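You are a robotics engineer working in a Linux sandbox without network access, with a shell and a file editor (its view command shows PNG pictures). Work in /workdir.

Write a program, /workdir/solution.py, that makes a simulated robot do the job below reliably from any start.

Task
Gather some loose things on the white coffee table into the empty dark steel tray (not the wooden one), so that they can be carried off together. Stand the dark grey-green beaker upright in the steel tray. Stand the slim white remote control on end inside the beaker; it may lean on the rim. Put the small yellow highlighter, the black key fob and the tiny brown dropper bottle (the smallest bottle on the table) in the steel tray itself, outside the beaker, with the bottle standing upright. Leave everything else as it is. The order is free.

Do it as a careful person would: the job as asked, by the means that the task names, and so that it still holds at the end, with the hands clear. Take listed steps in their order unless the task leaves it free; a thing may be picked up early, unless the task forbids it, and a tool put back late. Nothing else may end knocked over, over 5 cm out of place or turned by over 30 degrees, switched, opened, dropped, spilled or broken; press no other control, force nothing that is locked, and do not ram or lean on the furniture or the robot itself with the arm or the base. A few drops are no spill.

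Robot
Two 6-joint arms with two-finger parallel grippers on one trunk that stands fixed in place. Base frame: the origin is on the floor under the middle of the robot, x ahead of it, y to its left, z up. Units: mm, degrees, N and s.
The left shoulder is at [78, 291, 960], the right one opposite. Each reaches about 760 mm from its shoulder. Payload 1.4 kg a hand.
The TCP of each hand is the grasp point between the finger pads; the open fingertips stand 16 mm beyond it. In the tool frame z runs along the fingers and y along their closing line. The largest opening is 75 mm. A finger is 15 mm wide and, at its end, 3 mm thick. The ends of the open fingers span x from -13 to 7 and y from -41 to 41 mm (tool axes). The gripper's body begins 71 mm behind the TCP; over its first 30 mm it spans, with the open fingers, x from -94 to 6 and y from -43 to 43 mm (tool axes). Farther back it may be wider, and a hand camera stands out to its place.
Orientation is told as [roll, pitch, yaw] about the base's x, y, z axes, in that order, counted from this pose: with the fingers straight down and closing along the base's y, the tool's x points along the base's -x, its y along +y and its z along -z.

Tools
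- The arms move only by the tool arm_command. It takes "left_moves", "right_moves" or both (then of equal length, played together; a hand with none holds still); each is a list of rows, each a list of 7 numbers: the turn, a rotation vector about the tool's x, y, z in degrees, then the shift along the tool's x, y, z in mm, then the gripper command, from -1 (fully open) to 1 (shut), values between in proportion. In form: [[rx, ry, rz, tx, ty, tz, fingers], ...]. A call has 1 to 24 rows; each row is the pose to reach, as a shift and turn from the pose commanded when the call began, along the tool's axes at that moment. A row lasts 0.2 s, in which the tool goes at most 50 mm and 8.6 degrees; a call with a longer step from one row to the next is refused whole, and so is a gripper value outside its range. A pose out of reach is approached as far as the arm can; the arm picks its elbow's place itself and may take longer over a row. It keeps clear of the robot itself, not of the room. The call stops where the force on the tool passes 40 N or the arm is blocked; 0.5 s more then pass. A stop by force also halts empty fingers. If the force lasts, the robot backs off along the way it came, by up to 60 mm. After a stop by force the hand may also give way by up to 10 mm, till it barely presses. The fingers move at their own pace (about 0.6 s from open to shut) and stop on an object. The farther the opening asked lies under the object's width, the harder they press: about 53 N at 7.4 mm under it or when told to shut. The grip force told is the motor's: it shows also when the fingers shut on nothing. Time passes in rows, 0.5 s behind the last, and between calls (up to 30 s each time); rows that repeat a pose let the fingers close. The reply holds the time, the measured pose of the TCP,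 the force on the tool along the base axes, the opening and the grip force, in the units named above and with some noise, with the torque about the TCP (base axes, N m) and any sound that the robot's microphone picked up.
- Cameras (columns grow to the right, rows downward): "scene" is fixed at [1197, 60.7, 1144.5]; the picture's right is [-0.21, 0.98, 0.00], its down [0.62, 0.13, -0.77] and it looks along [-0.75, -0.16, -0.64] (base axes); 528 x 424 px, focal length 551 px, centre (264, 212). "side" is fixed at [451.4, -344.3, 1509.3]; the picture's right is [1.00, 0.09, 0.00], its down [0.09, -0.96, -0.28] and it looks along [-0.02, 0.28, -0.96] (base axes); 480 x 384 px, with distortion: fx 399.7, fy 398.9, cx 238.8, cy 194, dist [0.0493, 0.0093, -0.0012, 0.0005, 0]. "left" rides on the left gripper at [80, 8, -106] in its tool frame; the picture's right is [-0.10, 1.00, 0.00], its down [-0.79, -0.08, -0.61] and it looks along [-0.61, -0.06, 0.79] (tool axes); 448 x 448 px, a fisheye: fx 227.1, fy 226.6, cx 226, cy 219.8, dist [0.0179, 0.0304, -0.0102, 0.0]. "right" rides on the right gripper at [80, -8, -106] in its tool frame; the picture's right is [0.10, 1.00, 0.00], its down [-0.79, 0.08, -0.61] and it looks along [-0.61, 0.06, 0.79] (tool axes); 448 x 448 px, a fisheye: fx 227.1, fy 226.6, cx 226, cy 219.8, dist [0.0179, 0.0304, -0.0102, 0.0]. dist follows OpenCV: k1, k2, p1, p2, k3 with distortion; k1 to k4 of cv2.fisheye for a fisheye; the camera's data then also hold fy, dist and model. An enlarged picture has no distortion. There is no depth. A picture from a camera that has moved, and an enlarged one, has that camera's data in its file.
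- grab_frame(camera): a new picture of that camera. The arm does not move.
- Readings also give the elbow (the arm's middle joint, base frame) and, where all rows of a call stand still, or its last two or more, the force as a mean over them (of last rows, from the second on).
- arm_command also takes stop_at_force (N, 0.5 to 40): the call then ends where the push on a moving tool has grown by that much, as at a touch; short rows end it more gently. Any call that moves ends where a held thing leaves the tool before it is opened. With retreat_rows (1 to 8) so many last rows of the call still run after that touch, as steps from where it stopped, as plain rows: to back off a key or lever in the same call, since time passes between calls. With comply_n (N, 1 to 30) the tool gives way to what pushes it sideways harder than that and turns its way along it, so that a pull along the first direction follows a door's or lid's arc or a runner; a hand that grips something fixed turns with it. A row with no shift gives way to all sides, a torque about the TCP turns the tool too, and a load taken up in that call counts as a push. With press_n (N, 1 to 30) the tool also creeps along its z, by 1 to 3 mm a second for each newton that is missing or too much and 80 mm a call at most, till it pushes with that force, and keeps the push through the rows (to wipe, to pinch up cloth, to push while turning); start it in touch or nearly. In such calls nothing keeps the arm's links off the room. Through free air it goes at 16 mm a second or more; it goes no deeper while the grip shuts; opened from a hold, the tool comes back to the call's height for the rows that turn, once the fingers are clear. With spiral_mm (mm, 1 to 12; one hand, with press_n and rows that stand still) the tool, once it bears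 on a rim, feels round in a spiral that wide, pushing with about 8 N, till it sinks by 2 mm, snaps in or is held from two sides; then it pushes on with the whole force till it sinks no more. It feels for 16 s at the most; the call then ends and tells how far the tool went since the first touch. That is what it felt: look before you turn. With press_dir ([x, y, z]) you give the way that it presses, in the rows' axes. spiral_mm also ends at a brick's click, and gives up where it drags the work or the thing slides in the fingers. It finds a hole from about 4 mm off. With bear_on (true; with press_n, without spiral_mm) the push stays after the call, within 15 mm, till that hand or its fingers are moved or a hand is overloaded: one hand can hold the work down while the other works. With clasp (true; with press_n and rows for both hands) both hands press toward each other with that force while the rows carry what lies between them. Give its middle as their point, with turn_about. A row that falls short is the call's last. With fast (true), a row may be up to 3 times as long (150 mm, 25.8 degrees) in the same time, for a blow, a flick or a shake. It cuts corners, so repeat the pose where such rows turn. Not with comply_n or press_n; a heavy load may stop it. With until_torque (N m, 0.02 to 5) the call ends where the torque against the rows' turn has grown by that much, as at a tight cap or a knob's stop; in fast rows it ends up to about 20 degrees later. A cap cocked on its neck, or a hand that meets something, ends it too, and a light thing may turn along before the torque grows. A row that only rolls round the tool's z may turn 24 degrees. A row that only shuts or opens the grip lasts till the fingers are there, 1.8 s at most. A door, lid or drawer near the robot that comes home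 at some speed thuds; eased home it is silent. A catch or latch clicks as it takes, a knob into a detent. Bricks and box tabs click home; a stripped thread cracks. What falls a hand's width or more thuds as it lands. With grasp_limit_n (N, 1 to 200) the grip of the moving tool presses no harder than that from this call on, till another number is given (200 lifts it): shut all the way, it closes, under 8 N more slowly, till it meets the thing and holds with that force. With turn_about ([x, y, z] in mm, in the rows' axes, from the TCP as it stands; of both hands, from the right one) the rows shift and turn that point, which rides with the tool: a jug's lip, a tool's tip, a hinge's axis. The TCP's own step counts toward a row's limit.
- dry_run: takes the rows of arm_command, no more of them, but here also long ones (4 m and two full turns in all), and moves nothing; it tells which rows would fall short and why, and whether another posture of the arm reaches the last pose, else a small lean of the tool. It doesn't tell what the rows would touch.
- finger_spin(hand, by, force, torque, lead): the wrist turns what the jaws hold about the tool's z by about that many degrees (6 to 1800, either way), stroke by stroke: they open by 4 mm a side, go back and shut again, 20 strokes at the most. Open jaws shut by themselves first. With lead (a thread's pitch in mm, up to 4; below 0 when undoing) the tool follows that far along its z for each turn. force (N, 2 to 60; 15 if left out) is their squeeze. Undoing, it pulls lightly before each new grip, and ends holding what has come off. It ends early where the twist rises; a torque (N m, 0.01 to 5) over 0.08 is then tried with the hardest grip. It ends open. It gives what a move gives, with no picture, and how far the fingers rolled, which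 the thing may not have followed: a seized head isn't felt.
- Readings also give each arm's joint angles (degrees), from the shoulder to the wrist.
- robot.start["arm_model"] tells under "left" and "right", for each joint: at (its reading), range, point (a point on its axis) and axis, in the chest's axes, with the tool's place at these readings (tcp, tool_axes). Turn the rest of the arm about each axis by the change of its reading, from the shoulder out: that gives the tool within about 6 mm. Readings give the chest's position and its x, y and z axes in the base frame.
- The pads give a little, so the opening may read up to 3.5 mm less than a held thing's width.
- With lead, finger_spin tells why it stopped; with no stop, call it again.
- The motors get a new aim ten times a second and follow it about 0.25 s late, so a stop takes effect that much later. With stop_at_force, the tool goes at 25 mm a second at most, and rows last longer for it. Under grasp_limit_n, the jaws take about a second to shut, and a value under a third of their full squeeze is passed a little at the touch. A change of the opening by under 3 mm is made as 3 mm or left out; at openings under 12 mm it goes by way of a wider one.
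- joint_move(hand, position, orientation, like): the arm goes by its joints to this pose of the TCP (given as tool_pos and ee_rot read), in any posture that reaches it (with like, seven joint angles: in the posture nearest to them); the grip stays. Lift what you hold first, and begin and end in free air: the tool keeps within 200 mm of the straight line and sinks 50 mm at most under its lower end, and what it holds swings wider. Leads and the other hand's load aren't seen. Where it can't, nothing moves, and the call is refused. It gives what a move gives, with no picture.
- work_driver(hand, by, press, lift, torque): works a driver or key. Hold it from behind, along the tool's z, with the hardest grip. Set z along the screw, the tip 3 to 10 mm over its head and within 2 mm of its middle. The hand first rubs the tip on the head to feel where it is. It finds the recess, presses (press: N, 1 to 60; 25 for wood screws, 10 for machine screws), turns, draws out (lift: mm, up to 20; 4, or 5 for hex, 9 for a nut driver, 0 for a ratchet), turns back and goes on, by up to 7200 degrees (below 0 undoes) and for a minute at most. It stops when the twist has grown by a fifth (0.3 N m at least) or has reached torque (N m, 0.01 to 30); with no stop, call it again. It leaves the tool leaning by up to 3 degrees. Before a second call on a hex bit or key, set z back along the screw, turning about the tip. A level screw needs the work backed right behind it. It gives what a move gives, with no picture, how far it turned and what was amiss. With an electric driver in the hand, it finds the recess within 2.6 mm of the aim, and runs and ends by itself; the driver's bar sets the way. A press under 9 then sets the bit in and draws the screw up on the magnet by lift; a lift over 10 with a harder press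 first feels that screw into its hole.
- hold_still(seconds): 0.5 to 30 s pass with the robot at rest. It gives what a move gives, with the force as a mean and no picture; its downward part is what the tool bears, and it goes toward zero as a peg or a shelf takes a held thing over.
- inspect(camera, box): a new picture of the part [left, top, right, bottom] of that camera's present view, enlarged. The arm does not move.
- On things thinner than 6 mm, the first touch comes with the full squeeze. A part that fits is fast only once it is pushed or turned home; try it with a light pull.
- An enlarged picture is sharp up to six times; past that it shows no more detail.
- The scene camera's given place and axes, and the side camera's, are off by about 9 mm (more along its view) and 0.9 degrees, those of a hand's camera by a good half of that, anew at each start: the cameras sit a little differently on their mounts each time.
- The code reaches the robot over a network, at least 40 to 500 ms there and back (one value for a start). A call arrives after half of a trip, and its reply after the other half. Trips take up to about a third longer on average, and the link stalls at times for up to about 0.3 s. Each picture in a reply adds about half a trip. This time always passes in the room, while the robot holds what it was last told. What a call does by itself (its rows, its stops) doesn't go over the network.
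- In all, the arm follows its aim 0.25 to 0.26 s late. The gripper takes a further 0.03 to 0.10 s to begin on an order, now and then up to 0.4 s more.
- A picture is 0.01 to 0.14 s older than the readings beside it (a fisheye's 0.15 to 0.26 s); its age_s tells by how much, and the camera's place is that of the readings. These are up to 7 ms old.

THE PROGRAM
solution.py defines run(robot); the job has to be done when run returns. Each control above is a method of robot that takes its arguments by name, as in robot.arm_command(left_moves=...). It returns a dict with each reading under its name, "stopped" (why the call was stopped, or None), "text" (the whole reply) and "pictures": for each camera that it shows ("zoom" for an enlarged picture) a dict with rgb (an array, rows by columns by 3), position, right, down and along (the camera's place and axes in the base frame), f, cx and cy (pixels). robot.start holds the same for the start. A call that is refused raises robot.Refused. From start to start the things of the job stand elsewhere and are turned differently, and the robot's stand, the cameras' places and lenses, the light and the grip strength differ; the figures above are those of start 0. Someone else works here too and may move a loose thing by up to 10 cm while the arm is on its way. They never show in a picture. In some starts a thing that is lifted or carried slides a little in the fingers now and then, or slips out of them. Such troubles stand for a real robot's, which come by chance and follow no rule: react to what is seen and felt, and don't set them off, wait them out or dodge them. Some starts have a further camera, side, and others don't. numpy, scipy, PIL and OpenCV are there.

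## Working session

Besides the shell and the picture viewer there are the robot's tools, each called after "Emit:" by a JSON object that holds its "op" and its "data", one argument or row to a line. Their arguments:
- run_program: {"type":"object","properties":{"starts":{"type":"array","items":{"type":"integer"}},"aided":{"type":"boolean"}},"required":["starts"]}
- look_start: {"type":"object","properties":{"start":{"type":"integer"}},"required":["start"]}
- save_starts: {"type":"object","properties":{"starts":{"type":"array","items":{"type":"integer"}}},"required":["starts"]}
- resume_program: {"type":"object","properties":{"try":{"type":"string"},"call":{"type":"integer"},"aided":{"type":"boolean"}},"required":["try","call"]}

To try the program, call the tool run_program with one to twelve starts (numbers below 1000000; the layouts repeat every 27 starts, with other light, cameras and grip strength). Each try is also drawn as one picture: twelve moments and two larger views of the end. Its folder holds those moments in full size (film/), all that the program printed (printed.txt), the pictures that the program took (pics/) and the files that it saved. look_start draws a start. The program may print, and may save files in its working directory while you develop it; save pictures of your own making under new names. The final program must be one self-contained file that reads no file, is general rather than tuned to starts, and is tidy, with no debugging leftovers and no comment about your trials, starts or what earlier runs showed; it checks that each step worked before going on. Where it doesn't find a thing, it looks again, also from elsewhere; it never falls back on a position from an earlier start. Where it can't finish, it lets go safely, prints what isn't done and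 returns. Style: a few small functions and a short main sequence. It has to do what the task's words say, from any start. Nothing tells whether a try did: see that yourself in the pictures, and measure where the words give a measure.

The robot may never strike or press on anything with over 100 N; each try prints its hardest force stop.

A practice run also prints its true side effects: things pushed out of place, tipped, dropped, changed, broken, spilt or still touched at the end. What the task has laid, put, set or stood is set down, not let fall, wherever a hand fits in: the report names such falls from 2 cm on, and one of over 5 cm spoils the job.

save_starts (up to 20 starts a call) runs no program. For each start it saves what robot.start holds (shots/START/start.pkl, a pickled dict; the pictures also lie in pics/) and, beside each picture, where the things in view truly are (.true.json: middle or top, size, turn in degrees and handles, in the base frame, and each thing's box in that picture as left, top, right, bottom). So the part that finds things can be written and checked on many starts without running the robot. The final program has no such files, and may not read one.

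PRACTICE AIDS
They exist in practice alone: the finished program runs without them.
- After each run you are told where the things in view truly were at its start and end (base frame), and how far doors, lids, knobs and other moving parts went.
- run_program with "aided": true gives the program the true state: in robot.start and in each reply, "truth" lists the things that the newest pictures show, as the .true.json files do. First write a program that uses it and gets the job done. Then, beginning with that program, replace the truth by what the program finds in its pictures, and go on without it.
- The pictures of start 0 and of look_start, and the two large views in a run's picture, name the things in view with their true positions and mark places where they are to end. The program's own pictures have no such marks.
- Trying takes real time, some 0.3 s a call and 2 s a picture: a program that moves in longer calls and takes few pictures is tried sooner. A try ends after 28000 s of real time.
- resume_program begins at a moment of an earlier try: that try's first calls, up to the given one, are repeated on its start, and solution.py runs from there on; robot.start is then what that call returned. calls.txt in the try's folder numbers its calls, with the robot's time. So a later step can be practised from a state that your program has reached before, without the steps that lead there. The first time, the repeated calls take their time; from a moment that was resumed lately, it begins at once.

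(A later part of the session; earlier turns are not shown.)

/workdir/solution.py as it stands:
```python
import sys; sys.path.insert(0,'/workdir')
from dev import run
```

Emit:
{"op": "run_program", "data": {
  "starts": [130,433,247,412,413,414,415,416],
  "aided": false
}}

```text
start 130: the program ran to its end; ended at 559 s after 449 calls; force stops 0; side effects: none; picture: runs/056_start130/film.png
truly, at the start (base frame, mm): dark green beaker middle [615.0, -319.0, 479.0], turned 22.0 degrees; steel tray top [495.0, 18.0, 427.0], turned 90.0 degrees; remote control middle [378.0, -308.0, 433.0], turned -101.0 degrees; tea cup top [615.0, -319.0, 430.0], turned 22.0 degrees; small highlighter middle [410.0, 234.0, 431.0], turned -44.0 degrees; key fob middle [641.0, 231.0, 432.0], turned 14.0 degrees; dropper bottle middle [330.0, 190.0, 459.0], turned -90.0 degrees; lid middle [330.0, 190.0, 488.0], turned -90.0 degrees; tall red tea tin lid middle [417.0, 385.0, 667.0], turned -92.0 degrees; steel tray middle [495.0, 18.0, 449.0], turned 90.0 degrees; tall red tea tin middle [417.0, 385.0, 569.0], turned -92.0 degrees; round red tea caddy lid middle [586.0, 374.0, 634.0], turned -90.0 degrees; round red tea caddy middle [586.0, 374.0, 548.0], turned -90.0 degrees; orange tea tin lid middle [414.0, 479.0, 630.0], turned -92.0 degrees; orange tea tin middle [414.0, 479.0, 548.0], turned -92.0 degrees; slim red tea caddy middle [539.0, 462.0, 537.0], turned -90.0 degrees
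truly, at the end (base frame, mm): dark green beaker middle [581.0, -4.0, 483.0], turned 7.0 degrees; steel tray top [496.0, 17.0, 427.0], turned 90.0 degrees; remote control middle [588.0, -2.0, 501.0], turned 14.0 degrees; tea cup top [581.0, -4.0, 434.0], turned 7.0 degrees; small highlighter middle [369.0, 10.0, 435.0], turned 60.0 degrees; key fob middle [465.0, -27.0, 436.0], turned -19.0 degrees; dropper bottle middle [480.0, 79.0, 463.0], turned -71.0 degrees; tall red tea tin lid middle [417.0, 385.0, 667.0], turned -92.0 degrees; orange tea tin lid middle [414.0, 479.0, 630.0], turned -92.0 degrees; tall red tea tin middle [417.0, 385.0, 569.0], turned -92.0 degrees; round red tea caddy lid middle [586.0, 374.0, 634.0], turned -90.0 degrees; slim red tea caddy lid middle [539.0, 462.0, 614.0], turned -90.0 degrees; orange tea tin middle [414.0, 479.0, 548.0], turned -92.0 degrees; slim red tea caddy middle [539.0, 462.0, 537.0], turned -90.0 degrees; round red tea caddy middle [586.0, 374.0, 548.0], turned -90.0 degrees; lid middle [480.0, 79.0, 492.0], turned -71.0 degrees
Everything is in the tray.

start 433: the program ran to its end; ended at 454 s after 408 calls; force stops 0; side effects: none; picture: runs/056_start433/film.png
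truly, at the start (base frame, mm): dark green beaker middle [557.0, -343.0, 479.0], turned 148.0 degrees; steel tray top [537.0, -86.0, 427.0], turned 93.0 degrees; remote control middle [365.0, -309.0, 433.0], turned 140.0 degrees; tea cup top [557.0, -343.0, 430.0], turned 148.0 degrees; small highlighter middle [566.0, 172.0, 431.0], turned -50.0 degrees; key fob middle [579.0, 258.0, 432.0], turned 11.0 degrees; dropper bottle middle [330.0, 190.0, 459.0], turned -90.0 degrees; lid middle [330.0, 190.0, 488.0], turned -90.0 degrees; tall red tea tin lid middle [417.0, 385.0, 667.0], turned -92.0 degrees; tall red tea tin middle [417.0, 385.0, 569.0], turned -92.0 degrees; round red tea caddy lid middle [586.0, 374.0, 634.0], turned -90.0 degrees; orange tea tin lid middle [414.0, 479.0, 630.0], turned -92.0 degrees; round red tea caddy middle [586.0, 374.0, 548.0], turned -90.0 degrees; slim red tea caddy lid middle [539.0, 461.0, 614.0], turned -90.0 degrees; orange tea tin middle [414.0, 479.0, 548.0], turned -92.0 degrees; steel tray middle [537.0, -86.0, 449.0], turned 93.0 degrees
truly, at the end (base frame, mm): dark green beaker middle [590.0, -110.0, 483.0], turned -151.0 degrees; steel tray top [537.0, -86.0, 427.0], turned 93.0 degrees; remote control middle [586.0, -107.0, 501.0], turned -49.0 degrees; tea cup top [590.0, -110.0, 434.0], turned -151.0 degrees; small highlighter middle [421.0, -1.0, 435.0], turned 23.0 degrees; key fob middle [456.0, -67.0, 436.0], turned -37.0 degrees; dropper bottle middle [505.0, -17.0, 463.0], turned -122.0 degrees; lid middle [505.0, -17.0, 492.0], turned -122.0 degrees; tall red tea tin lid middle [417.0, 385.0, 667.0], turned -92.0 degrees; round red tea caddy lid middle [586.0, 374.0, 634.0], turned -90.0 degrees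; steel tray middle [537.0, -86.0, 449.0], turned 93.0 degrees; tall red tea tin middle [417.0, 385.0, 569.0], turned -92.0 degrees; round red tea caddy middle [586.0, 374.0, 548.0], turned -90.0 degrees
Everything is in the tray.

start 247: the program ran to its end; ended at 505 s after 421 calls; force stops 0; side effects: none; picture: runs/056_start247/film.png
truly, at the start (base frame, mm): dark green beaker middle [527.0, -297.0, 479.0], turned 24.0 degrees; steel tray top [492.0, 35.0, 427.0], turned -82.0 degrees; remote control middle [368.0, -192.0, 433.0], turned 175.0 degrees; tea cup top [527.0, -297.0, 430.0], turned 24.0 degrees; small highlighter middle [474.0, 290.0, 431.0], turned -127.0 degrees; key fob middle [605.0, 269.0, 432.0], turned 176.0 degrees; dropper bottle middle [330.0, 240.0, 459.0], turned -90.0 degrees; tall red tea tin lid middle [417.0, 435.0, 667.0], turned -92.0 degrees; lid middle [330.0, 240.0, 488.0], turned -90.0 degrees; tall red tea tin middle [417.0, 435.0, 569.0], turned -92.0 degrees; round red tea caddy lid middle [586.0, 424.0, 634.0], turned -90.0 degrees; orange tea tin lid middle [414.0, 529.0, 630.0], turned -92.0 degrees; steel tray middle [492.0, 35.0, 449.0], turned -82.0 degrees; slim red tea caddy lid middle [539.0, 512.0, 614.0], turned -90.0 degrees; round red tea caddy middle [586.0, 424.0, 548.0], turned -90.0 degrees; orange tea tin middle [414.0, 529.0, 548.0], turned -92.0 degrees
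truly, at the end (base frame, mm): dark green beaker middle [534.0, 8.0, 483.0], turned 0.0 degrees; steel tray top [492.0, 35.0, 427.0], turned -82.0 degrees; remote control middle [534.0, 12.0, 501.0], turned -118.0 degrees; tea cup top [534.0, 8.0, 434.0], turned 0.0 degrees; small highlighter middle [376.0, 3.0, 435.0], turned 109.0 degrees; key fob middle [404.0, 64.0, 436.0], turned 108.0 degrees; dropper bottle middle [480.0, 99.0, 463.0], turned -77.0 degrees; tall red tea tin lid middle [417.0, 435.0, 667.0], turned -92.0 degrees; orange tea tin lid middle [414.0, 529.0, 630.0], turned -92.0 degrees; tall red tea tin middle [417.0, 435.0, 569.0], turned -92.0 degrees; round red tea caddy lid middle [586.0, 424.0, 634.0], turned -90.0 degrees; slim red tea caddy lid middle [539.0, 512.0, 614.0], turned -90.0 degrees; orange tea tin middle [414.0, 529.0, 548.0], turned -92.0 degrees; round red tea caddy middle [586.0, 424.0, 548.0], turned -90.0 degrees; slim red tea caddy middle [539.0, 512.0, 537.0], turned -90.0 degrees; lid middle [480.0, 99.0, 492.0], turned -77.0 degrees
Everything is in the tray.

start 412: the program ran to its end; ended at 526 s after 479 calls; force stops 0; side effects: none; picture: runs/056_start412/film.png
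truly, at the start (base frame, mm): dark green beaker middle [601.0, -285.0, 479.0], turned 26.0 degrees; steel tray top [532.0, -54.0, 427.0], turned -93.0 degrees; remote control middle [451.0, -315.0, 433.0], turned -113.0 degrees; tea cup top [601.0, -285.0, 430.0], turned 26.0 degrees; small highlighter middle [502.0, 166.0, 431.0], turned 64.0 degrees; key fob middle [621.0, 179.0, 432.0], turned -119.0 degrees; dropper bottle middle [380.0, 190.0, 459.0], turned -90.0 degrees; lid middle [380.0, 190.0, 488.0], turned -90.0 degrees; tall red tea tin lid middle [467.0, 385.0, 667.0], turned -92.0 degrees; tall red tea tin middle [467.0, 385.0, 569.0], turned -92.0 degrees; round red tea caddy lid middle [636.0, 374.0, 634.0], turned -90.0 degrees; steel tray middle [532.0, -54.0, 449.0], turned -93.0 degrees; orange tea tin lid middle [464.0, 479.0, 630.0], turned -92.0 degrees; round red tea caddy middle [636.0, 374.0, 548.0], turned -90.0 degrees; slim red tea caddy lid middle [589.0, 462.0, 614.0], turned -90.0 degrees; orange tea tin middle [464.0, 479.0, 548.0], turned -92.0 degrees
truly, at the end (base frame, mm): dark green beaker middle [579.0, -93.0, 483.0], turned 79.0 degrees; steel tray top [532.0, -54.0, 427.0], turned -93.0 degrees; remote control middle [584.0, -92.0, 501.0], turned 2.0 degrees; tea cup top [579.0, -93.0, 434.0], turned 79.0 degrees; small highlighter middle [426.0, -47.0, 435.0], turned -57.0 degrees; key fob middle [424.0, 20.0, 436.0], turned 158.0 degrees; dropper bottle middle [505.0, 11.0, 463.0], turned -94.0 degrees; tall red tea tin lid middle [467.0, 385.0, 667.0], turned -92.0 degrees; orange tea tin lid middle [464.0, 479.0, 630.0], turned -92.0 degrees; tall red tea tin middle [467.0, 385.0, 569.0], turned -92.0 degrees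; round red tea caddy lid middle [636.0, 374.0, 634.0], turned -90.0 degrees; slim red tea caddy lid middle [589.0, 462.0, 614.0], turned -90.0 degrees; orange tea tin middle [464.0, 479.0, 548.0], turned -92.0 degrees; lid middle [505.0, 11.0, 492.0], turned -94.0 degrees; round red tea caddy middle [636.0, 374.0, 548.0], turned -90.0 degrees; slim red tea caddy middle [589.0, 462.0, 537.0], turned -90.0 degrees
the left arm was stopped: stopped in row 1 (left hand): the held thing left the tool; the commanded pose is now the measured one
Everything is in the tray.

start 413: the program ran to its end; ended at 584 s after 487 calls; force stops 0; side effects: none; picture: runs/056_start413/film.png
truly, at the start (base frame, mm): dark green beaker middle [531.0, -340.0, 479.0], turned -107.0 degrees; steel tray top [596.0, -60.0, 427.0], turned -89.0 degrees; remote control middle [394.0, -374.0, 433.0], turned 23.0 degrees; tea cup top [531.0, -340.0, 430.0], turned -107.0 degrees; small highlighter middle [541.0, 236.0, 431.0], turned 41.0 degrees; key fob middle [456.0, 135.0, 432.0], turned 180.0 degrees; dropper bottle middle [380.0, 190.0, 459.0], turned -90.0 degrees; lid middle [380.0, 190.0, 488.0], turned -90.0 degrees; tall red tea tin lid middle [467.0, 385.0, 667.0], turned -92.0 degrees; tall red tea tin middle [467.0, 385.0, 569.0], turned -92.0 degrees; round red tea caddy lid middle [636.0, 374.0, 634.0], turned -90.0 degrees; steel tray middle [596.0, -60.0, 449.0], turned -89.0 degrees; orange tea tin lid middle [464.0, 479.0, 630.0], turned -92.0 degrees; round red tea caddy middle [636.0, 374.0, 548.0], turned -90.0 degrees; slim red tea caddy lid middle [589.0, 462.0, 614.0], turned -90.0 degrees; orange tea tin middle [464.0, 479.0, 548.0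], turned -92.0 degrees
truly, at the end (base frame, mm): dark green beaker middle [600.0, -99.0, 483.0], turned -118.0 degrees; steel tray top [596.0, -60.0, 427.0], turned -89.0 degrees; remote control middle [604.0, -98.0, 501.0], turned -4.0 degrees; tea cup top [600.0, -99.0, 434.0], turned -118.0 degrees; small highlighter middle [477.0, -50.0, 435.0], turned -35.0 degrees; key fob middle [498.0, -12.0, 436.0], turned 141.0 degrees; dropper bottle middle [493.0, -121.0, 463.0], turned -106.0 degrees; tall red tea tin lid middle [467.0, 385.0, 667.0], turned -92.0 degrees; lid middle [493.0, -121.0, 492.0], turned -106.0 degrees; orange tea tin lid middle [464.0, 479.0, 630.0], turned -92.0 degrees; tall red tea tin middle [467.0, 385.0, 569.0], turned -92.0 degrees; round red tea caddy lid middle [636.0, 374.0, 634.0], turned -90.0 degrees; slim red tea caddy lid middle [589.0, 462.0, 614.0], turned -90.0 degrees; orange tea tin middle [464.0, 479.0, 548.0], turned -92.0 degrees; steel tray middle [596.0, -60.0, 449.0], turned -89.0 degrees; round red tea caddy middle [636.0, 374.0, 548.0], turned -90.0 degrees
Everything is in the tray.

start 414: the program ran to its end; ended at 523 s after 402 calls; force stops 0; side effects: none; picture: runs/056_start414/film.png
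truly, at the start (base frame, mm): dark green beaker middle [507.0, -287.0, 479.0], turned 89.0 degrees; steel tray top [490.0, -90.0, 427.0], turned -90.0 degrees; remote control middle [378.0, -354.0, 433.0], turned 65.0 degrees; tea cup top [507.0, -287.0, 430.0], turned 89.0 degrees; small highlighter middle [445.0, 104.0, 431.0], turned 33.0 degrees; key fob middle [648.0, 141.0, 432.0], turned 11.0 degrees; dropper bottle middle [330.0, 140.0, 459.0], turned -90.0 degrees; lid middle [330.0, 140.0, 488.0], turned -90.0 degrees; tall red tea tin lid middle [417.0, 335.0, 667.0], turned -92.0 degrees; tall red tea tin middle [417.0, 335.0, 569.0], turned -92.0 degrees; round red tea caddy lid middle [586.0, 324.0, 634.0], turned -90.0 degrees; orange tea tin lid middle [414.0, 429.0, 630.0], turned -92.0 degrees; round red tea caddy middle [586.0, 324.0, 548.0], turned -90.0 degrees; steel tray middle [490.0, -90.0, 449.0], turned -90.0 degrees; slim red tea caddy lid middle [539.0, 412.0, 614.0], turned -90.0 degrees; orange tea tin middle [414.0, 429.0, 548.0], turned -92.0 degrees
truly, at the end (base frame, mm): dark green beaker middle [554.0, -128.0, 483.0], turned 32.0 degrees; steel tray top [490.0, -90.0, 427.0], turned -90.0 degrees; remote control middle [558.0, -130.0, 501.0], turned 151.0 degrees; tea cup top [554.0, -128.0, 434.0], turned 32.0 degrees; small highlighter middle [368.0, -71.0, 435.0], turned -80.0 degrees; key fob middle [441.0, -146.0, 436.0], turned -41.0 degrees; dropper bottle middle [458.0, -34.0, 463.0], turned -129.0 degrees; tall red tea tin lid middle [417.0, 335.0, 667.0], turned -92.0 degrees; orange tea tin lid middle [414.0, 429.0, 630.0], turned -92.0 degrees; round red tea caddy lid middle [586.0, 324.0, 634.0], turned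 -90.0 degrees; tall red tea tin middle [417.0, 335.0, 569.0], turned -92.0 degrees; slim red tea caddy lid middle [539.0, 412.0, 614.0], turned -90.0 degrees; orange tea tin middle [414.0, 429.0, 548.0], turned -92.0 degrees; round red tea caddy middle [586.0, 324.0, 548.0], turned -90.0 degrees; slim red tea caddy middle [539.0, 412.0, 537.0], turned -90.0 degrees; lid middle [458.0, -34.0, 492.0], turned -129.0 degrees
Everything is in the tray.

start 415: the program ran to its end; ended at 567 s after 519 calls; force stops 0; side effects: none; picture: runs/056_start415/film.png
truly, at the start (base frame, mm): dark green beaker middle [543.0, -451.0, 479.0], turned 116.0 degrees; steel tray top [608.0, -119.0, 427.0], turned 92.0 degrees; remote control middle [429.0, -389.0, 433.0], turned 100.0 degrees; tea cup top [543.0, -451.0, 430.0], turned 116.0 degrees; small highlighter middle [463.0, 97.0, 431.0], turned -62.0 degrees; key fob middle [618.0, 161.0, 432.0], turned 169.0 degrees; dropper bottle middle [380.0, 140.0, 459.0], turned -90.0 degrees; lid middle [380.0, 140.0, 488.0], turned -90.0 degrees; tall red tea tin lid middle [467.0, 335.0, 667.0], turned -92.0 degrees; tall red tea tin middle [467.0, 335.0, 569.0], turned -92.0 degrees; steel tray middle [608.0, -119.0, 449.0], turned 92.0 degrees; round red tea caddy lid middle [636.0, 324.0, 634.0], turned -90.0 degrees; orange tea tin lid middle [464.0, 429.0, 630.0], turned -92.0 degrees; round red tea caddy middle [636.0, 324.0, 548.0], turned -90.0 degrees; orange tea tin middle [464.0, 429.0, 548.0], turned -92.0 degrees
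truly, at the end (base frame, mm): dark green beaker middle [644.0, -161.0, 483.0], turned 159.0 degrees; steel tray top [608.0, -118.0, 427.0], turned 92.0 degrees; remote control middle [641.0, -168.0, 501.0], turned -117.0 degrees; tea cup top [644.0, -161.0, 434.0], turned 159.0 degrees; small highlighter middle [542.0, -144.0, 435.0], turned -65.0 degrees; key fob middle [495.0, -53.0, 436.0], turned 140.0 degrees; dropper bottle middle [496.0, -176.0, 463.0], turned -118.0 degrees; tall red tea tin lid middle [467.0, 335.0, 667.0], turned -92.0 degrees; orange tea tin lid middle [464.0, 429.0, 630.0], turned -92.0 degrees; tall red tea tin middle [467.0, 335.0, 569.0], turned -92.0 degrees; lid middle [496.0, -176.0, 492.0], turned -118.0 degrees; round red tea caddy lid middle [636.0, 324.0, 634.0], turned -90.0 degrees; slim red tea caddy lid middle [589.0, 411.0, 614.0], turned -90.0 degrees; orange tea tin middle [464.0, 429.0, 548.0], turned -92.0 degrees; round red tea caddy middle [636.0, 324.0, 548.0], turned -90.0 degrees; slim red tea caddy middle [589.0, 411.0, 537.0], turned -90.0 degrees
truly, parts that move: coffee table drawer slides from 0 (shut) to 320 (open) mm: 0 at the start, 0 to 0 on the way, 0 at the end
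the highlighter is not where it was
Everything is in the tray.

start 416: the program ran to its end; ended at 687 s after 460 calls; force stops 0; side effects: none; picture: runs/056_start416/film.png
truly, at the start (base frame, mm): dark green beaker middle [667.0, -262.0, 479.0], turned -143.0 degrees; steel tray top [540.0, 10.0, 427.0], turned -90.0 degrees; remote control middle [422.0, -292.0, 433.0], turned -172.0 degrees; tea cup top [667.0, -262.0, 430.0], turned -143.0 degrees; small highlighter middle [439.0, 172.0, 431.0], turned 8.0 degrees; key fob middle [592.0, 233.0, 432.0], turned -149.0 degrees; dropper bottle middle [380.0, 240.0, 459.0], turned -90.0 degrees; lid middle [380.0, 240.0, 488.0], turned -90.0 degrees; tall red tea tin lid middle [467.0, 435.0, 667.0], turned -92.0 degrees; tall red tea tin middle [467.0, 435.0, 569.0], turned -92.0 degrees; steel tray middle [540.0, 10.0, 449.0], turned -90.0 degrees; round red tea caddy lid middle [636.0, 424.0, 634.0], turned -90.0 degrees; orange tea tin lid middle [464.0, 529.0, 630.0], turned -92.0 degrees; round red tea caddy middle [636.0, 424.0, 548.0], turned -90.0 degrees; slim red tea caddy lid middle [589.0, 511.0, 614.0], turned -90.0 degrees; orange tea tin middle [464.0, 529.0, 548.0], turned -92.0 degrees
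truly, at the end (base frame, mm): dark green beaker middle [618.0, -33.0, 483.0], turned -103.0 degrees; steel tray top [540.0, 10.0, 427.0], turned -90.0 degrees; remote control middle [625.0, -30.0, 501.0], turned 19.0 degrees; tea cup top [618.0, -33.0, 434.0], turned -103.0 degrees; small highlighter middle [417.0, 12.0, 435.0], turned -96.0 degrees; key fob middle [495.0, -25.0, 436.0], turned -179.0 degrees; dropper bottle middle [519.0, 76.0, 463.0], turned -90.0 degrees; tall red tea tin lid middle [467.0, 435.0, 667.0], turned -92.0 degrees; orange tea tin lid middle [464.0, 529.0, 630.0], turned -92.0 degrees; tall red tea tin middle [467.0, 435.0, 569.0], turned -92.0 degrees; round red tea caddy lid middle [636.0, 424.0, 634.0], turned -90.0 degrees; slim red tea caddy lid middle [589.0, 511.0, 614.0], turned -90.0 degrees; orange tea tin middle [464.0, 529.0, 548.0], turned -92.0 degrees; lid middle [519.0, 76.0, 492.0], turned -90.0 degrees; round red tea caddy middle [636.0, 424.0, 548.0], turned -90.0 degrees; slim red tea caddy middle [589.0, 511.0, 537.0], turned -90.0 degrees
Everything is in the tray.
```

```bash
cd /workdir && cat build.sh && ./build.sh && wc -l solution.py && awk 'length>120' solution.py | head && grep -n -i -E "trial|start [0-9]|earlier run|debug|TODO|pickle|open\(" solution.py | head -20
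```

```text
#!/bin/bash
# concatenates the parts into one file (default solution.py)
python3 - "$1" <<'PY'
import glob,sys
parts=[open(f).read().strip('\n') for f in sorted(glob.glob('/workdir/src/[a-y]_*.py'))]
open(sys.argv[1] or '/workdir/solution.py','w').write('\n\n\n'.join(parts)+'\n')
PY
1258 solution.py
```

```bash
cd /workdir; ls; ls v | tail -30
```

```text
__pycache__
build.sh
core.py
dev.py
dv.py
ed.py
gt.py
lg.sh
mont.py
osc.py
p2.py
p3.py
p4.py
p5.py
pics
probe.py
r1.py
rp.py
rq.py
runs
sh.py
shots
solution.py
src
start0
t1.py
t10.py
t11.py
t12.py
t13.py
t14.py
t15.py
t16.py
t17.py
t18.py
t19.py
t2.py
t20.py
t21.py
t22.py
t23.py
t24.py
t25.py
t26.py
t27.py
t28.py
t29.py
t3.py
t30.py
t31.py
t32.py
t33.py
t34.py
t35.py
t36.py
t37.py
t38.py
t39.py
t4.py
t40.py
t41.py
t42.py
t43.py
t5.py
t50.py
t5_out.txt
t6.py
t7.py
t8.py
t9.py
t_vis.py
top.py
tr.py
use.sh
v
vis.py
x1.py
looks_015_start2.pkl
looks_015_start6.pkl
mount.pkl
o.txt
o1.txt
o2.txt
prof
rect0.png
rect1.png
rect2.png
rect3.png
scene0.png
scene1.png
scene2.png
side0.png
side1.png
side2.png
sol.py
solution_030.py
solution_042.py
src_015
src_018
src_021
src_025
src_026
src_030
src_034
src_035
src_042
src_056
```

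```bash
cd /workdir && cp solution.py v/solution_057.py && sed -n 1,420p solution.py
```

```text
"""Gather the beaker, remote control, highlighter, key fob and dropper bottle into the steel tray.

The things are found by fitting drawn models to the hand cameras' pictures. Each step is the cheapest pair of a hold
and a place that the arm can reach, and is checked by feel and by sight; after a setback everything is sought anew.

Poses are 4 x 4 matrices in the base frame, in mm and degrees. A hand's frame has its origin at the TCP, z back up
the fingers, y along their closing line and x away from the camera. A thing's frame has its origin at its middle.
"""
from collections import namedtuple
from contextlib import suppress
from itertools import product

import cv2
import numpy as np
from scipy.spatial.transform import Rotation

TABLE, FLOOR, RIM = 425.0, 429.0, 473.0         # heights of the table top and of the tray's floor and rim
TRAY_RIM, TRAY_FLOOR = (416, 288), (346, 220)   # length and width
OPEN = 75.0
SIDES = {'left': 1, 'right': -1}
UP = np.array([0.0, 0.0, 1.0])


class Setback(Exception):
    """A step did not work; the job goes on from a new look."""


# ---------------------------------------------------------------- geometry

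def frame(x=0, y=0, z=0, roll=0, pitch=0, yaw=0):
    """A pose, or an array of poses where the arguments are arrays."""
    six = np.stack(np.broadcast_arrays(x, y, z, roll, pitch, yaw), -1).astype(float)
    pose = np.tile(np.eye(4), (six.size // 6, 1, 1))
    pose[:, :3, :3] = Rotation.from_euler('xyz', six.reshape(-1, 6)[:, 3:], degrees=True).as_matrix()
    pose[:, :3, 3] = six.reshape(-1, 6)[:, :3]
    return pose.reshape(*six.shape[:-1], 4, 4)


def combine(*factors):
    """All products of one pose from each of the factors."""
    poses = np.eye(4)[None]
    for factor in factors:
        poses = (poses[:, None] @ np.reshape(factor, (1, -1, 4, 4))).reshape(-1, 4, 4)
    return poses


def apply(pose, points):
    return np.asarray(points, float) @ np.swapaxes(pose[..., :3, :3], -1, -2) + pose[..., None, :3, 3]


def shifted(pose, shift):
    pose = pose.copy()
    pose[..., :3, 3] += shift
    return pose


def turned(pose, rotation):
    pose = pose.copy()
    pose[..., :3, :3] = rotation @ pose[..., :3, :3]
    return pose


def spun(pose, yaw):
    """The pose turned on the spot about the vertical."""
    return turned(pose, frame(yaw=yaw)[:3, :3])


def distance(a, b):
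    return np.linalg.norm((a - b)[..., :3, 3], axis=-1)


def gap(a, b):
    """The level distance between two poses."""
    return np.linalg.norm(a[..., :2, 3] - b[..., :2, 3], axis=-1)


def heading(poses):
    return np.degrees(np.arctan2(-poses[..., 0, 1], poses[..., 1, 1]))


def level(pose, height):
    return frame(*pose[:2, 3], height, yaw=heading(pose))


def turn(a, b):
    """The angle between two poses."""
    return np.degrees(np.arccos(np.clip(((a[..., :3, :3] * b[..., :3, :3]).sum((-1, -2)) - 1) / 2, -1, 1)))


def grid(x, y, z, step=12):
    """Points that fill a box with these ranges."""
    axes = [np.linspace(a, b, 1 + int(np.ceil(abs(b - a) / step))) for a, b in (x, y, z)]
    return np.stack(np.meshgrid(*axes), -1).reshape(-1, 3)


def unit(v):
    return v / np.linalg.norm(v, axis=-1, keepdims=True)


inv = np.linalg.inv


# ---------------------------------------------------------------- what the things look like

def outline(length, width, z, x=0, y=0, corner=0):
    n = 1 if corner == 0 else 3 if corner < 8 else 9
    angle = np.radians(np.arange(4)[:, None] * 90 + np.linspace(0, 90, n)).ravel()
    return np.c_[x + np.repeat([1, -1, -1, 1], n) * (length / 2 - corner) + corner * np.cos(angle),
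                 y + np.repeat([1, 1, -1, -1], n) * (width / 2 - corner) + corner * np.sin(angle), np.full(4 * n, z)]


def disc(diameter, z, x=0):
    return outline(diameter, diameter, z, x, corner=diameter / 2)


def solid(low, high, colour, *marks):
    """A convex part, with (outline, colour) marks on its top.

    A colour is counted from the table's; a single number is counted from the surface that the thing stands on.
    """
    return np.r_[low, high], colour, marks


def finger_model(opening):
    def section(side, z, back, thick):
        inner, outer = side * (opening / 2 + 1), side * (opening / 2 + 1 + thick)
        return np.array([[-7, inner, z], [back, inner, z], [back, outer, z], [-7, outer, z]])
    cuts = [(-16, 5, 3), (0, 20, 6), (20, 39, 11), (40, 58, 20)]
    return [solid(section(side, *a), section(side, *b), (.12, .12, .12))
            for side in (-1, 1) for a, b in zip(cuts, cuts[1:])]


GRIPPER = [(grid((7, 7), (-110, 110), (45, 150)), (.12, .12, .12), ())]
REMOTE_KEYS = [(outline(9.5, 10.5, 8.5, x, y), (1.1, .55, .28) if (x, y) == (0, -8.3) else (1.05, 1, .95))
               for x in (0, -17, -34.2, -51.5) for y in (-8.3, 8.3)]
MODEL = {
    'remote': [solid(outline(134, 41, -7, corner=4), outline(134, 41, 5, corner=4), (1, .95, .95),
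                     (outline(132, 39, 8, corner=4), (1.35, 1.25, 1.1)),
                     (outline(38.5, 30, 8.5, 40.5), (.85, .9, .8)), *REMOTE_KEYS)],
    'fob': [solid(outline(68, 31.5, -6, corner=6), outline(68, 31.5, 4, corner=6), (.17, .16, .19),
                  *[(outline(11, 16, 7.5, x), (.42, .4, .36)) for x in (-16.2, 0, 16.2)]),
            solid(disc(25, -6, 47), disc(25, -5, 47), (.4, .4, .4), (disc(20, -5.5, 47), 1))],
    'highlighter': [solid(outline(45, 20.5, -5, -11, corner=3), outline(45, 20.5, 4, -11, corner=3), (.7, .7, .14)),
                    solid(outline(22, 19, -5, 22.5), outline(22, 19, 4.5, 22.5), (.2, .19, .2))],
    'bottle': [solid(disc(27.5, -35.5), np.r_[disc(27.5, 4), disc(21, 15)], (.32, .22, .2)),
               solid(disc(24, 15), disc(24, 16.5), (.7, .7, .7)), solid(disc(20, 16.5), disc(20, 20), (.2, .13, .11)),
               solid(disc(24, 20), disc(24, 35.5), (.68, .68, .68),
                     (disc(24, 35.5), (.6, .6, .6)), (disc(22.6, 35.5), (.9, .9, .9)))],
    'beaker': [solid(disc(62, -54), disc(81.4, 54), (.5, .52, .5),
                     (disc(81.4, 54), (.18, .24, .25)), (disc(76.8, 54), (.7, .72, .7)))],
    'tray': [solid(outline(*TRAY_RIM, -3, corner=45), outline(*TRAY_RIM, -2, corner=45), .41,
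                   (outline(394, 267, -2, corner=33), .18), (outline(360, 231, -39, corner=26), .5))],
}
REMOTE_END = [solid(outline(17, 42, -30, corner=4), outline(17, 42, 0, corner=4), (.6, .6, .6),
                    (outline(17, 42, 0, corner=4), (1.5, 1.5, 1.5)))]
SIZE = {'beaker': (81, 81, 108), 'remote': (135, 42, 17), 'fob': (70, 34, 15), 'highlighter': (68, 22, 12),
        'bottle': (28, 28, 71)}
OPENING = {'remote': 66, 'fob': 58, 'highlighter': 46, 'bottle': 56, 'beaker': 40}      # of the fingers, round each
SMALL, FLAT = ('bottle', 'highlighter', 'fob'), ('highlighter', 'fob', 'remote')


def lies(name, pose):
    return name in FLAT or pose[2, 2] < .7


# ---------------------------------------------------------------- pictures

Picture = namedtuple('Picture', 'pose f centre fisheye rgb seen', defaults=(None, None, None))
LOOK_DOWN = frame(roll=180)


def picture(raw):
    pose = np.eye(4)
    pose[:3] = np.c_[raw['right'], raw['down'], raw['along'], raw['position']]
    return Picture(pose, np.array([raw['f'], raw.get('fy', raw['f'])]), np.array([raw['cx'], raw['cy']]) - .5,
                   raw['dist'] if raw.get('model') == 'fisheye' else None, raw['rgb'],
                   np.ones(raw['rgb'].shape[:2], np.uint8))


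def project(pic, points):
    q = (np.asarray(points, float) - pic.pose[:3, 3]) @ pic.pose[:3, :3]
    if pic.fisheye is None:
        scale = 1 / np.maximum(q[..., 2], 1e-3)
    else:
        r = np.hypot(q[..., 0], q[..., 1]) + 1e-9
        angle = np.arctan2(r, q[..., 2])
        scale = angle * np.polyval([*pic.fisheye[::-1], 1], np.minimum(angle, 1.3) ** 2) / r
    return q[..., :2] * scale[..., None] * pic.f + pic.centre


def ray(pic, pixels):
    d = (pixels - pic.centre) / pic.f
    return np.concatenate([d, np.ones_like(d[..., :1])], -1) @ pic.pose[:3, :3].T


def window(pic, points, grain, axes=None, margin=8):
    """The picture redrawn round some points at `grain` mm a pixel, as by a camera turned to them or to `axes`."""
    eye, middle = pic.pose[:3, 3], np.mean(points, 0)
    pose = np.eye(4) if axes is None else axes.copy()
    if axes is None:
        along = unit(middle - eye)
        down = unit(np.cross(along, pic.pose[:3, 0]))
        pose[:3, :3] = np.c_[np.cross(down, along), down, along]
    pose[:3, 3] = eye
    view = Picture(pose, (middle - eye) @ pose[:3, 2] / grain, np.zeros(2))
    uv = project(view, points).clip(-900, 900)
    view = view._replace(centre=margin - uv.min(0))
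    pixels = np.dstack(np.meshgrid(*map(np.arange, np.ptp(uv, axis=0).astype(int) + 2 * margin)))
    source = project(pic, eye + ray(view, pixels)).clip(-1e4, 1e4).astype(np.float32)
    smooth = cv2.GaussianBlur(pic.rgb, (0, 0), max(.3, .45 * pic.f[0] * grain / np.linalg.norm(middle - eye)))
    return view._replace(rgb=cv2.remap(smooth, source, None, cv2.INTER_LINEAR, borderMode=cv2.BORDER_REPLICATE),
                         seen=cv2.remap(pic.seen, source, None, cv2.INTER_NEAREST))


def corners(model, pose):
    return apply(pose, np.concatenate([part[0] for part in model]))


def draw(pic, model, pose, ground=1.0):
    """How the model would look in this picture, and which pixels it covers."""
    height, width = pic.seen.shape
    image = np.full((3 * height, 3 * width, 4), (150 * ground,) * 3 + (0,), np.uint8)
    eye = apply(inv(pose), pic.pose[None, :3, 3])[0]
    for points, colour, marks in sorted(model, key=lambda part: -np.linalg.norm(part[0].mean(0) - eye)):
        for points, colour in [(points, colour)] + [mark for mark in marks if eye[2] > mark[0][0, 2]]:
            uv = (48 * project(pic, apply(pose, points)) + 16).clip(-1e6, 1e6).astype(np.int32)
            colour = [ground * colour] * 3 if np.isscalar(colour) else colour
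            cv2.fillConvexPoly(image, cv2.convexHull(uv), [150 * c for c in colour] + [255], shift=4)
    image = cv2.resize(image, (width, height), interpolation=cv2.INTER_AREA)
    return image[..., :3], (image[..., 3] > 0).astype(np.uint8)


def grow(mask, pixels):
    return cv2.dilate(mask, cv2.getStructuringElement(cv2.MORPH_ELLIPSE, (2 * pixels + 1,) * 2))


def detail(rgb):
    """Edge directions and local colour contrast, which soft shadows and colour casts hardly change."""
    logs = np.log(cv2.GaussianBlur(rgb.astype(np.float32), (0, 0), 1.1) + 6)
    tones = cv2.transform(logs, np.float32([[.33, .33, .33], [1, -1, 0], [.4, .4, -.8]]))
    dx, dy = cv2.Sobel(tones, -1, 1, 0, scale=1 / 8), cv2.Sobel(tones, -1, 0, 1, scale=1 / 8)
    xx, yy, xy = (cv2.transform(part, np.ones((1, 3))) for part in (dx * dx, dy * dy, dx * dy))
    edges = np.dstack([xx - yy, 2 * xy]) / (xx + yy + .025 ** 2)[..., None]
    contrast = (tones - cv2.GaussianBlur(tones, (0, 0), 3.5)) * np.float32([4, 8, 8])
    return np.dstack([1.4 * edges, np.tanh(contrast)])


def search(view, model, poses, ground=1.0):
    """Slide the model, in each of the poses, over the view: (score, pose), best first."""
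    seen = detail(view.rgb) * view.seen[..., None]
    power, found = (seen ** 2).sum(2), []
    for pose in poses:
        uv = project(view, corners(model, pose))
        width, height = np.ptp(uv, axis=0).astype(int) + 12
        if height > power.shape[0] or width > power.shape[1]:
            continue
        patch = view._replace(centre=view.centre + 6 - uv.min(0), seen=np.empty((height, width)))
        rgb, cover = draw(patch, model, pose, ground)
        mask = grow(cover, 2).astype(np.float32)
        wanted = detail(rgb) * mask[..., None]
        own = (wanted ** 2).sum()
        score = sum(cv2.matchTemplate(seen[..., i], wanted[..., i], cv2.TM_CCORR) for i in range(5))
        score /= np.sqrt(own * (cv2.matchTemplate(power, mask, cv2.TM_CCORR) + .1 * own))
        for _ in range(3):
            _, peak, _, at = cv2.minMaxLoc(score)
            cv2.circle(score, at, 20, 0, -1)
            depth = (inv(view.pose) @ pose)[2, 3]
            place = view.pose[:3, 3] + depth * ray(view, project(patch, pose[:3, 3]) + at)
            found.append((peak, shifted(pose, place - pose[:3, 3])))
    return sorted(found, key=lambda match: -match[0])


def best(matches):
    return max(matches, key=lambda match: match[0])


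def likeness(wanted, seen):
    """Up to 1 where both the edges and the colours agree; a shadow has only edges."""
    both, own, other = (np.add.reduceat((a * b).sum(0), [0, 2])
                        for a, b in ((wanted, seen), (wanted, wanted), (seen, seen)))
    return float(np.sqrt(np.prod(both.clip(0) / np.sqrt(own * (other + .1 * own) + 1e-6))))


def refine(pic, model, pose, play, grains, ground=1.0, pivot=None, axes=None):
    """Fit the model to the picture from coarse to fine: (score, pose).

    `play` is the doubt in x, y, z, roll, pitch and yaw, in the model's own frame or in that of the pivot.
    """
    pivot = pose if pivot is None else pivot
    free, x, own = np.flatnonzero(play), np.zeros(6), inv(pivot) @ pose
    hold = (.03 / np.array(play, float)[free]) ** 2
    radius = np.linalg.norm(corners(model, own), axis=1).max()

    def drawn(x):
        return draw(view, model, pivot @ frame(*x) @ own, ground)

    def looks(x):
        wanted = detail(drawn(x)[0])[mask].ravel()
        return wanted / (np.linalg.norm(wanted) + 1e-6)

    for grain in grains:
        view = window(pic, corners(model, pivot @ frame(*x) @ own), grain, axes)
        whole = grow(drawn(x)[1], 4)
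        mask = whole * view.seen > 0
        if mask.sum() < 30:
            return 0.0, pose
        seen = detail(view.rgb)[mask].ravel()
        steps = np.diag(.4 * grain * np.r_[1, 1, 1, [np.degrees(1 / radius)] * 3])[free]
        for _ in range(8):
            now = looks(x)
            slope = np.array([(looks(x + s) - looks(x - s)) / (2 * s.sum()) for s in steps])
            gain = max(now @ seen, 1e-3)
            change = np.zeros(6)
            change[free] = np.linalg.solve(slope @ slope.T + np.diag(hold),
                                           slope @ (seen / gain - now) - hold * x[free])
            x = max((x + k * change for k in (0, 1, 3, 8)),
                    key=lambda x: looks(x) @ seen / gain - hold @ x[free] ** 2 / 2)
            if looks(x) @ seen < 1.002 * gain:
                break
    score = likeness(detail(drawn(x)[0])[mask], seen.reshape(-1, 5))
    return score * min(1, 2 * mask.sum() / whole.sum()) - 2 * hold @ x[free] ** 2, pivot @ frame(*x) @ own


# ---------------------------------------------------------------- what the arms can reach

WRIST = [44, 0, 166.3]      # where the wrist's joints meet the hand, in its frame


def shoulder(side):
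    return frame(60, 300 * SIDES[side], 960)


def bearing(hand, poses):
    """The direction from the hand's shoulder to the poses."""
    way = (poses - hand.shoulder)[..., :3, 3]
    return np.degrees(np.arctan2(way[..., 1], way[..., 0]))


def slack(side, poses):
    """How many degrees the joints stay from their nearest limit in these poses of the hand; below 0: out of reach."""
    upper, fore = 264, 252.2
    wrist = apply(poses, [WRIST])[..., 0, :] - shoulder(side)[:3, 3]
    out = unit(wrist * [1, 1, 0])
    r, across, z = (np.einsum('...i,...ij->j...', axis, poses[..., :3, :3]) for axis in (out, np.cross(UP, out), UP))
    lean = np.arctan2(-r[2], z[2])
    far, high = (wrist * out).sum(-1) - 20 - 74 * np.sin(lean), wrist[..., 2] + 74 * np.cos(lean)
    span = np.hypot(far, high)
    rise = np.arctan2(high, far) + np.arccos(np.clip((upper ** 2 + span ** 2 - fore ** 2) / (2 * upper * span), -1, 1))
    drop = np.arctan2(high - upper * np.sin(rise), far - upper * np.cos(rise))
    ahead = r * np.cos(lean) + z * np.sin(lean)
    rise, drop, lean, sideways, roll = np.degrees(
        [rise, drop, lean, np.arcsin(across[2].clip(-1, 1)), np.arctan2(ahead[1], ahead[0])])
    return np.min([rise + 28, (rise - drop - 12 - (span - upper - fore).clip(0)) / 2, 160 - rise + drop,
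                   88 - abs(drop + 76.25 - lean), 88 - abs(sideways), 118 - abs(roll)], 0)


# ---------------------------------------------------------------- driving one hand

def path(*stops, step=40):
    """Poses a row apart, from the first of the stops through the others. The wrist never rolls round behind."""
    def parts(pose):
        twist = np.degrees(np.arctan2(pose[1, 0] - pose[0, 1], pose[0, 0] + pose[1, 1]))
        swing = Rotation.from_matrix((pose @ frame(yaw=-twist))[:3, :3]).as_rotvec(degrees=True)
        return np.r_[pose[:3, 3], swing, twist]

    rows = []
    for a, b in zip(map(parts, stops), map(parts, stops[1:])):
        count = int(max(np.linalg.norm((b - a)[:3]) / step, np.linalg.norm((b - a)[3:]) / 6)) + 1
        rows.extend(np.linspace(a, b, count + 1)[1:])
    rows = np.array(rows)
    return turned(frame(*rows.T[:3], yaw=rows[:, 6]), Rotation.from_rotvec(rows[:, 3:6], degrees=True).as_matrix())


class Hand:
    """A hand and its camera. Its readings are off by `bias` and `tilt`, which are told anew from the pictures."""

    def __init__(self, robot, side):
        self.robot, self.side, self.reading = robot, side, robot.start
        self.bias, self.tilt, self.mount, self.biases = np.zeros(3), np.eye(3), np.eye(4), []
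        self.asked, self.load, self.taken_at = OPEN, None, None
        camera = picture(robot.start['pictures'][side])
        self.camera = camera._replace(pose=inv(self.read) @ camera.pose)

    @property
    def read(self):
        return frame(*self.reading[self.side + '_tool_pos'], *self.reading[self.side + '_ee_rot'])

    @property
    def pose(self):
        return self.as_true(self.read)

    @property
    def shoulder(self):
        return self.as_true(shoulder(self.side))

    @property
    def opening(self):
        return self.reading[self.side + '_opening']

    @property
    def push(self):
        return self.reading[self.side + '_contact_force'][2]

    def as_true(self, poses):
        return shifted(turned(poses, self.tilt), -self.bias)

    def as_read(self, poses):
        return shifted(turned(poses, self.tilt.T), self.bias)

    def slack(self, poses):
        return slack(self.side, self.as_read(poses))

    def is_at(self, pose):
        self.bias, self.tilt = (self.read - pose)[:3, 3], pose[:3, :3] @ self.read[:3, :3].T
        self.biases = [self.bias]

    def send(self, steps):
        """Play poses that are counted from the hand as it stands."""
        rows = np.c_[Rotation.from_matrix(steps[:, :3, :3]).as_rotvec(degrees=True), steps[:, :3, 3]]
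        rows = np.c_[rows * [-1, 1, -1, -1, 1, -1], np.full(len(rows), 1 - 2 * self.asked / OPEN)]
```

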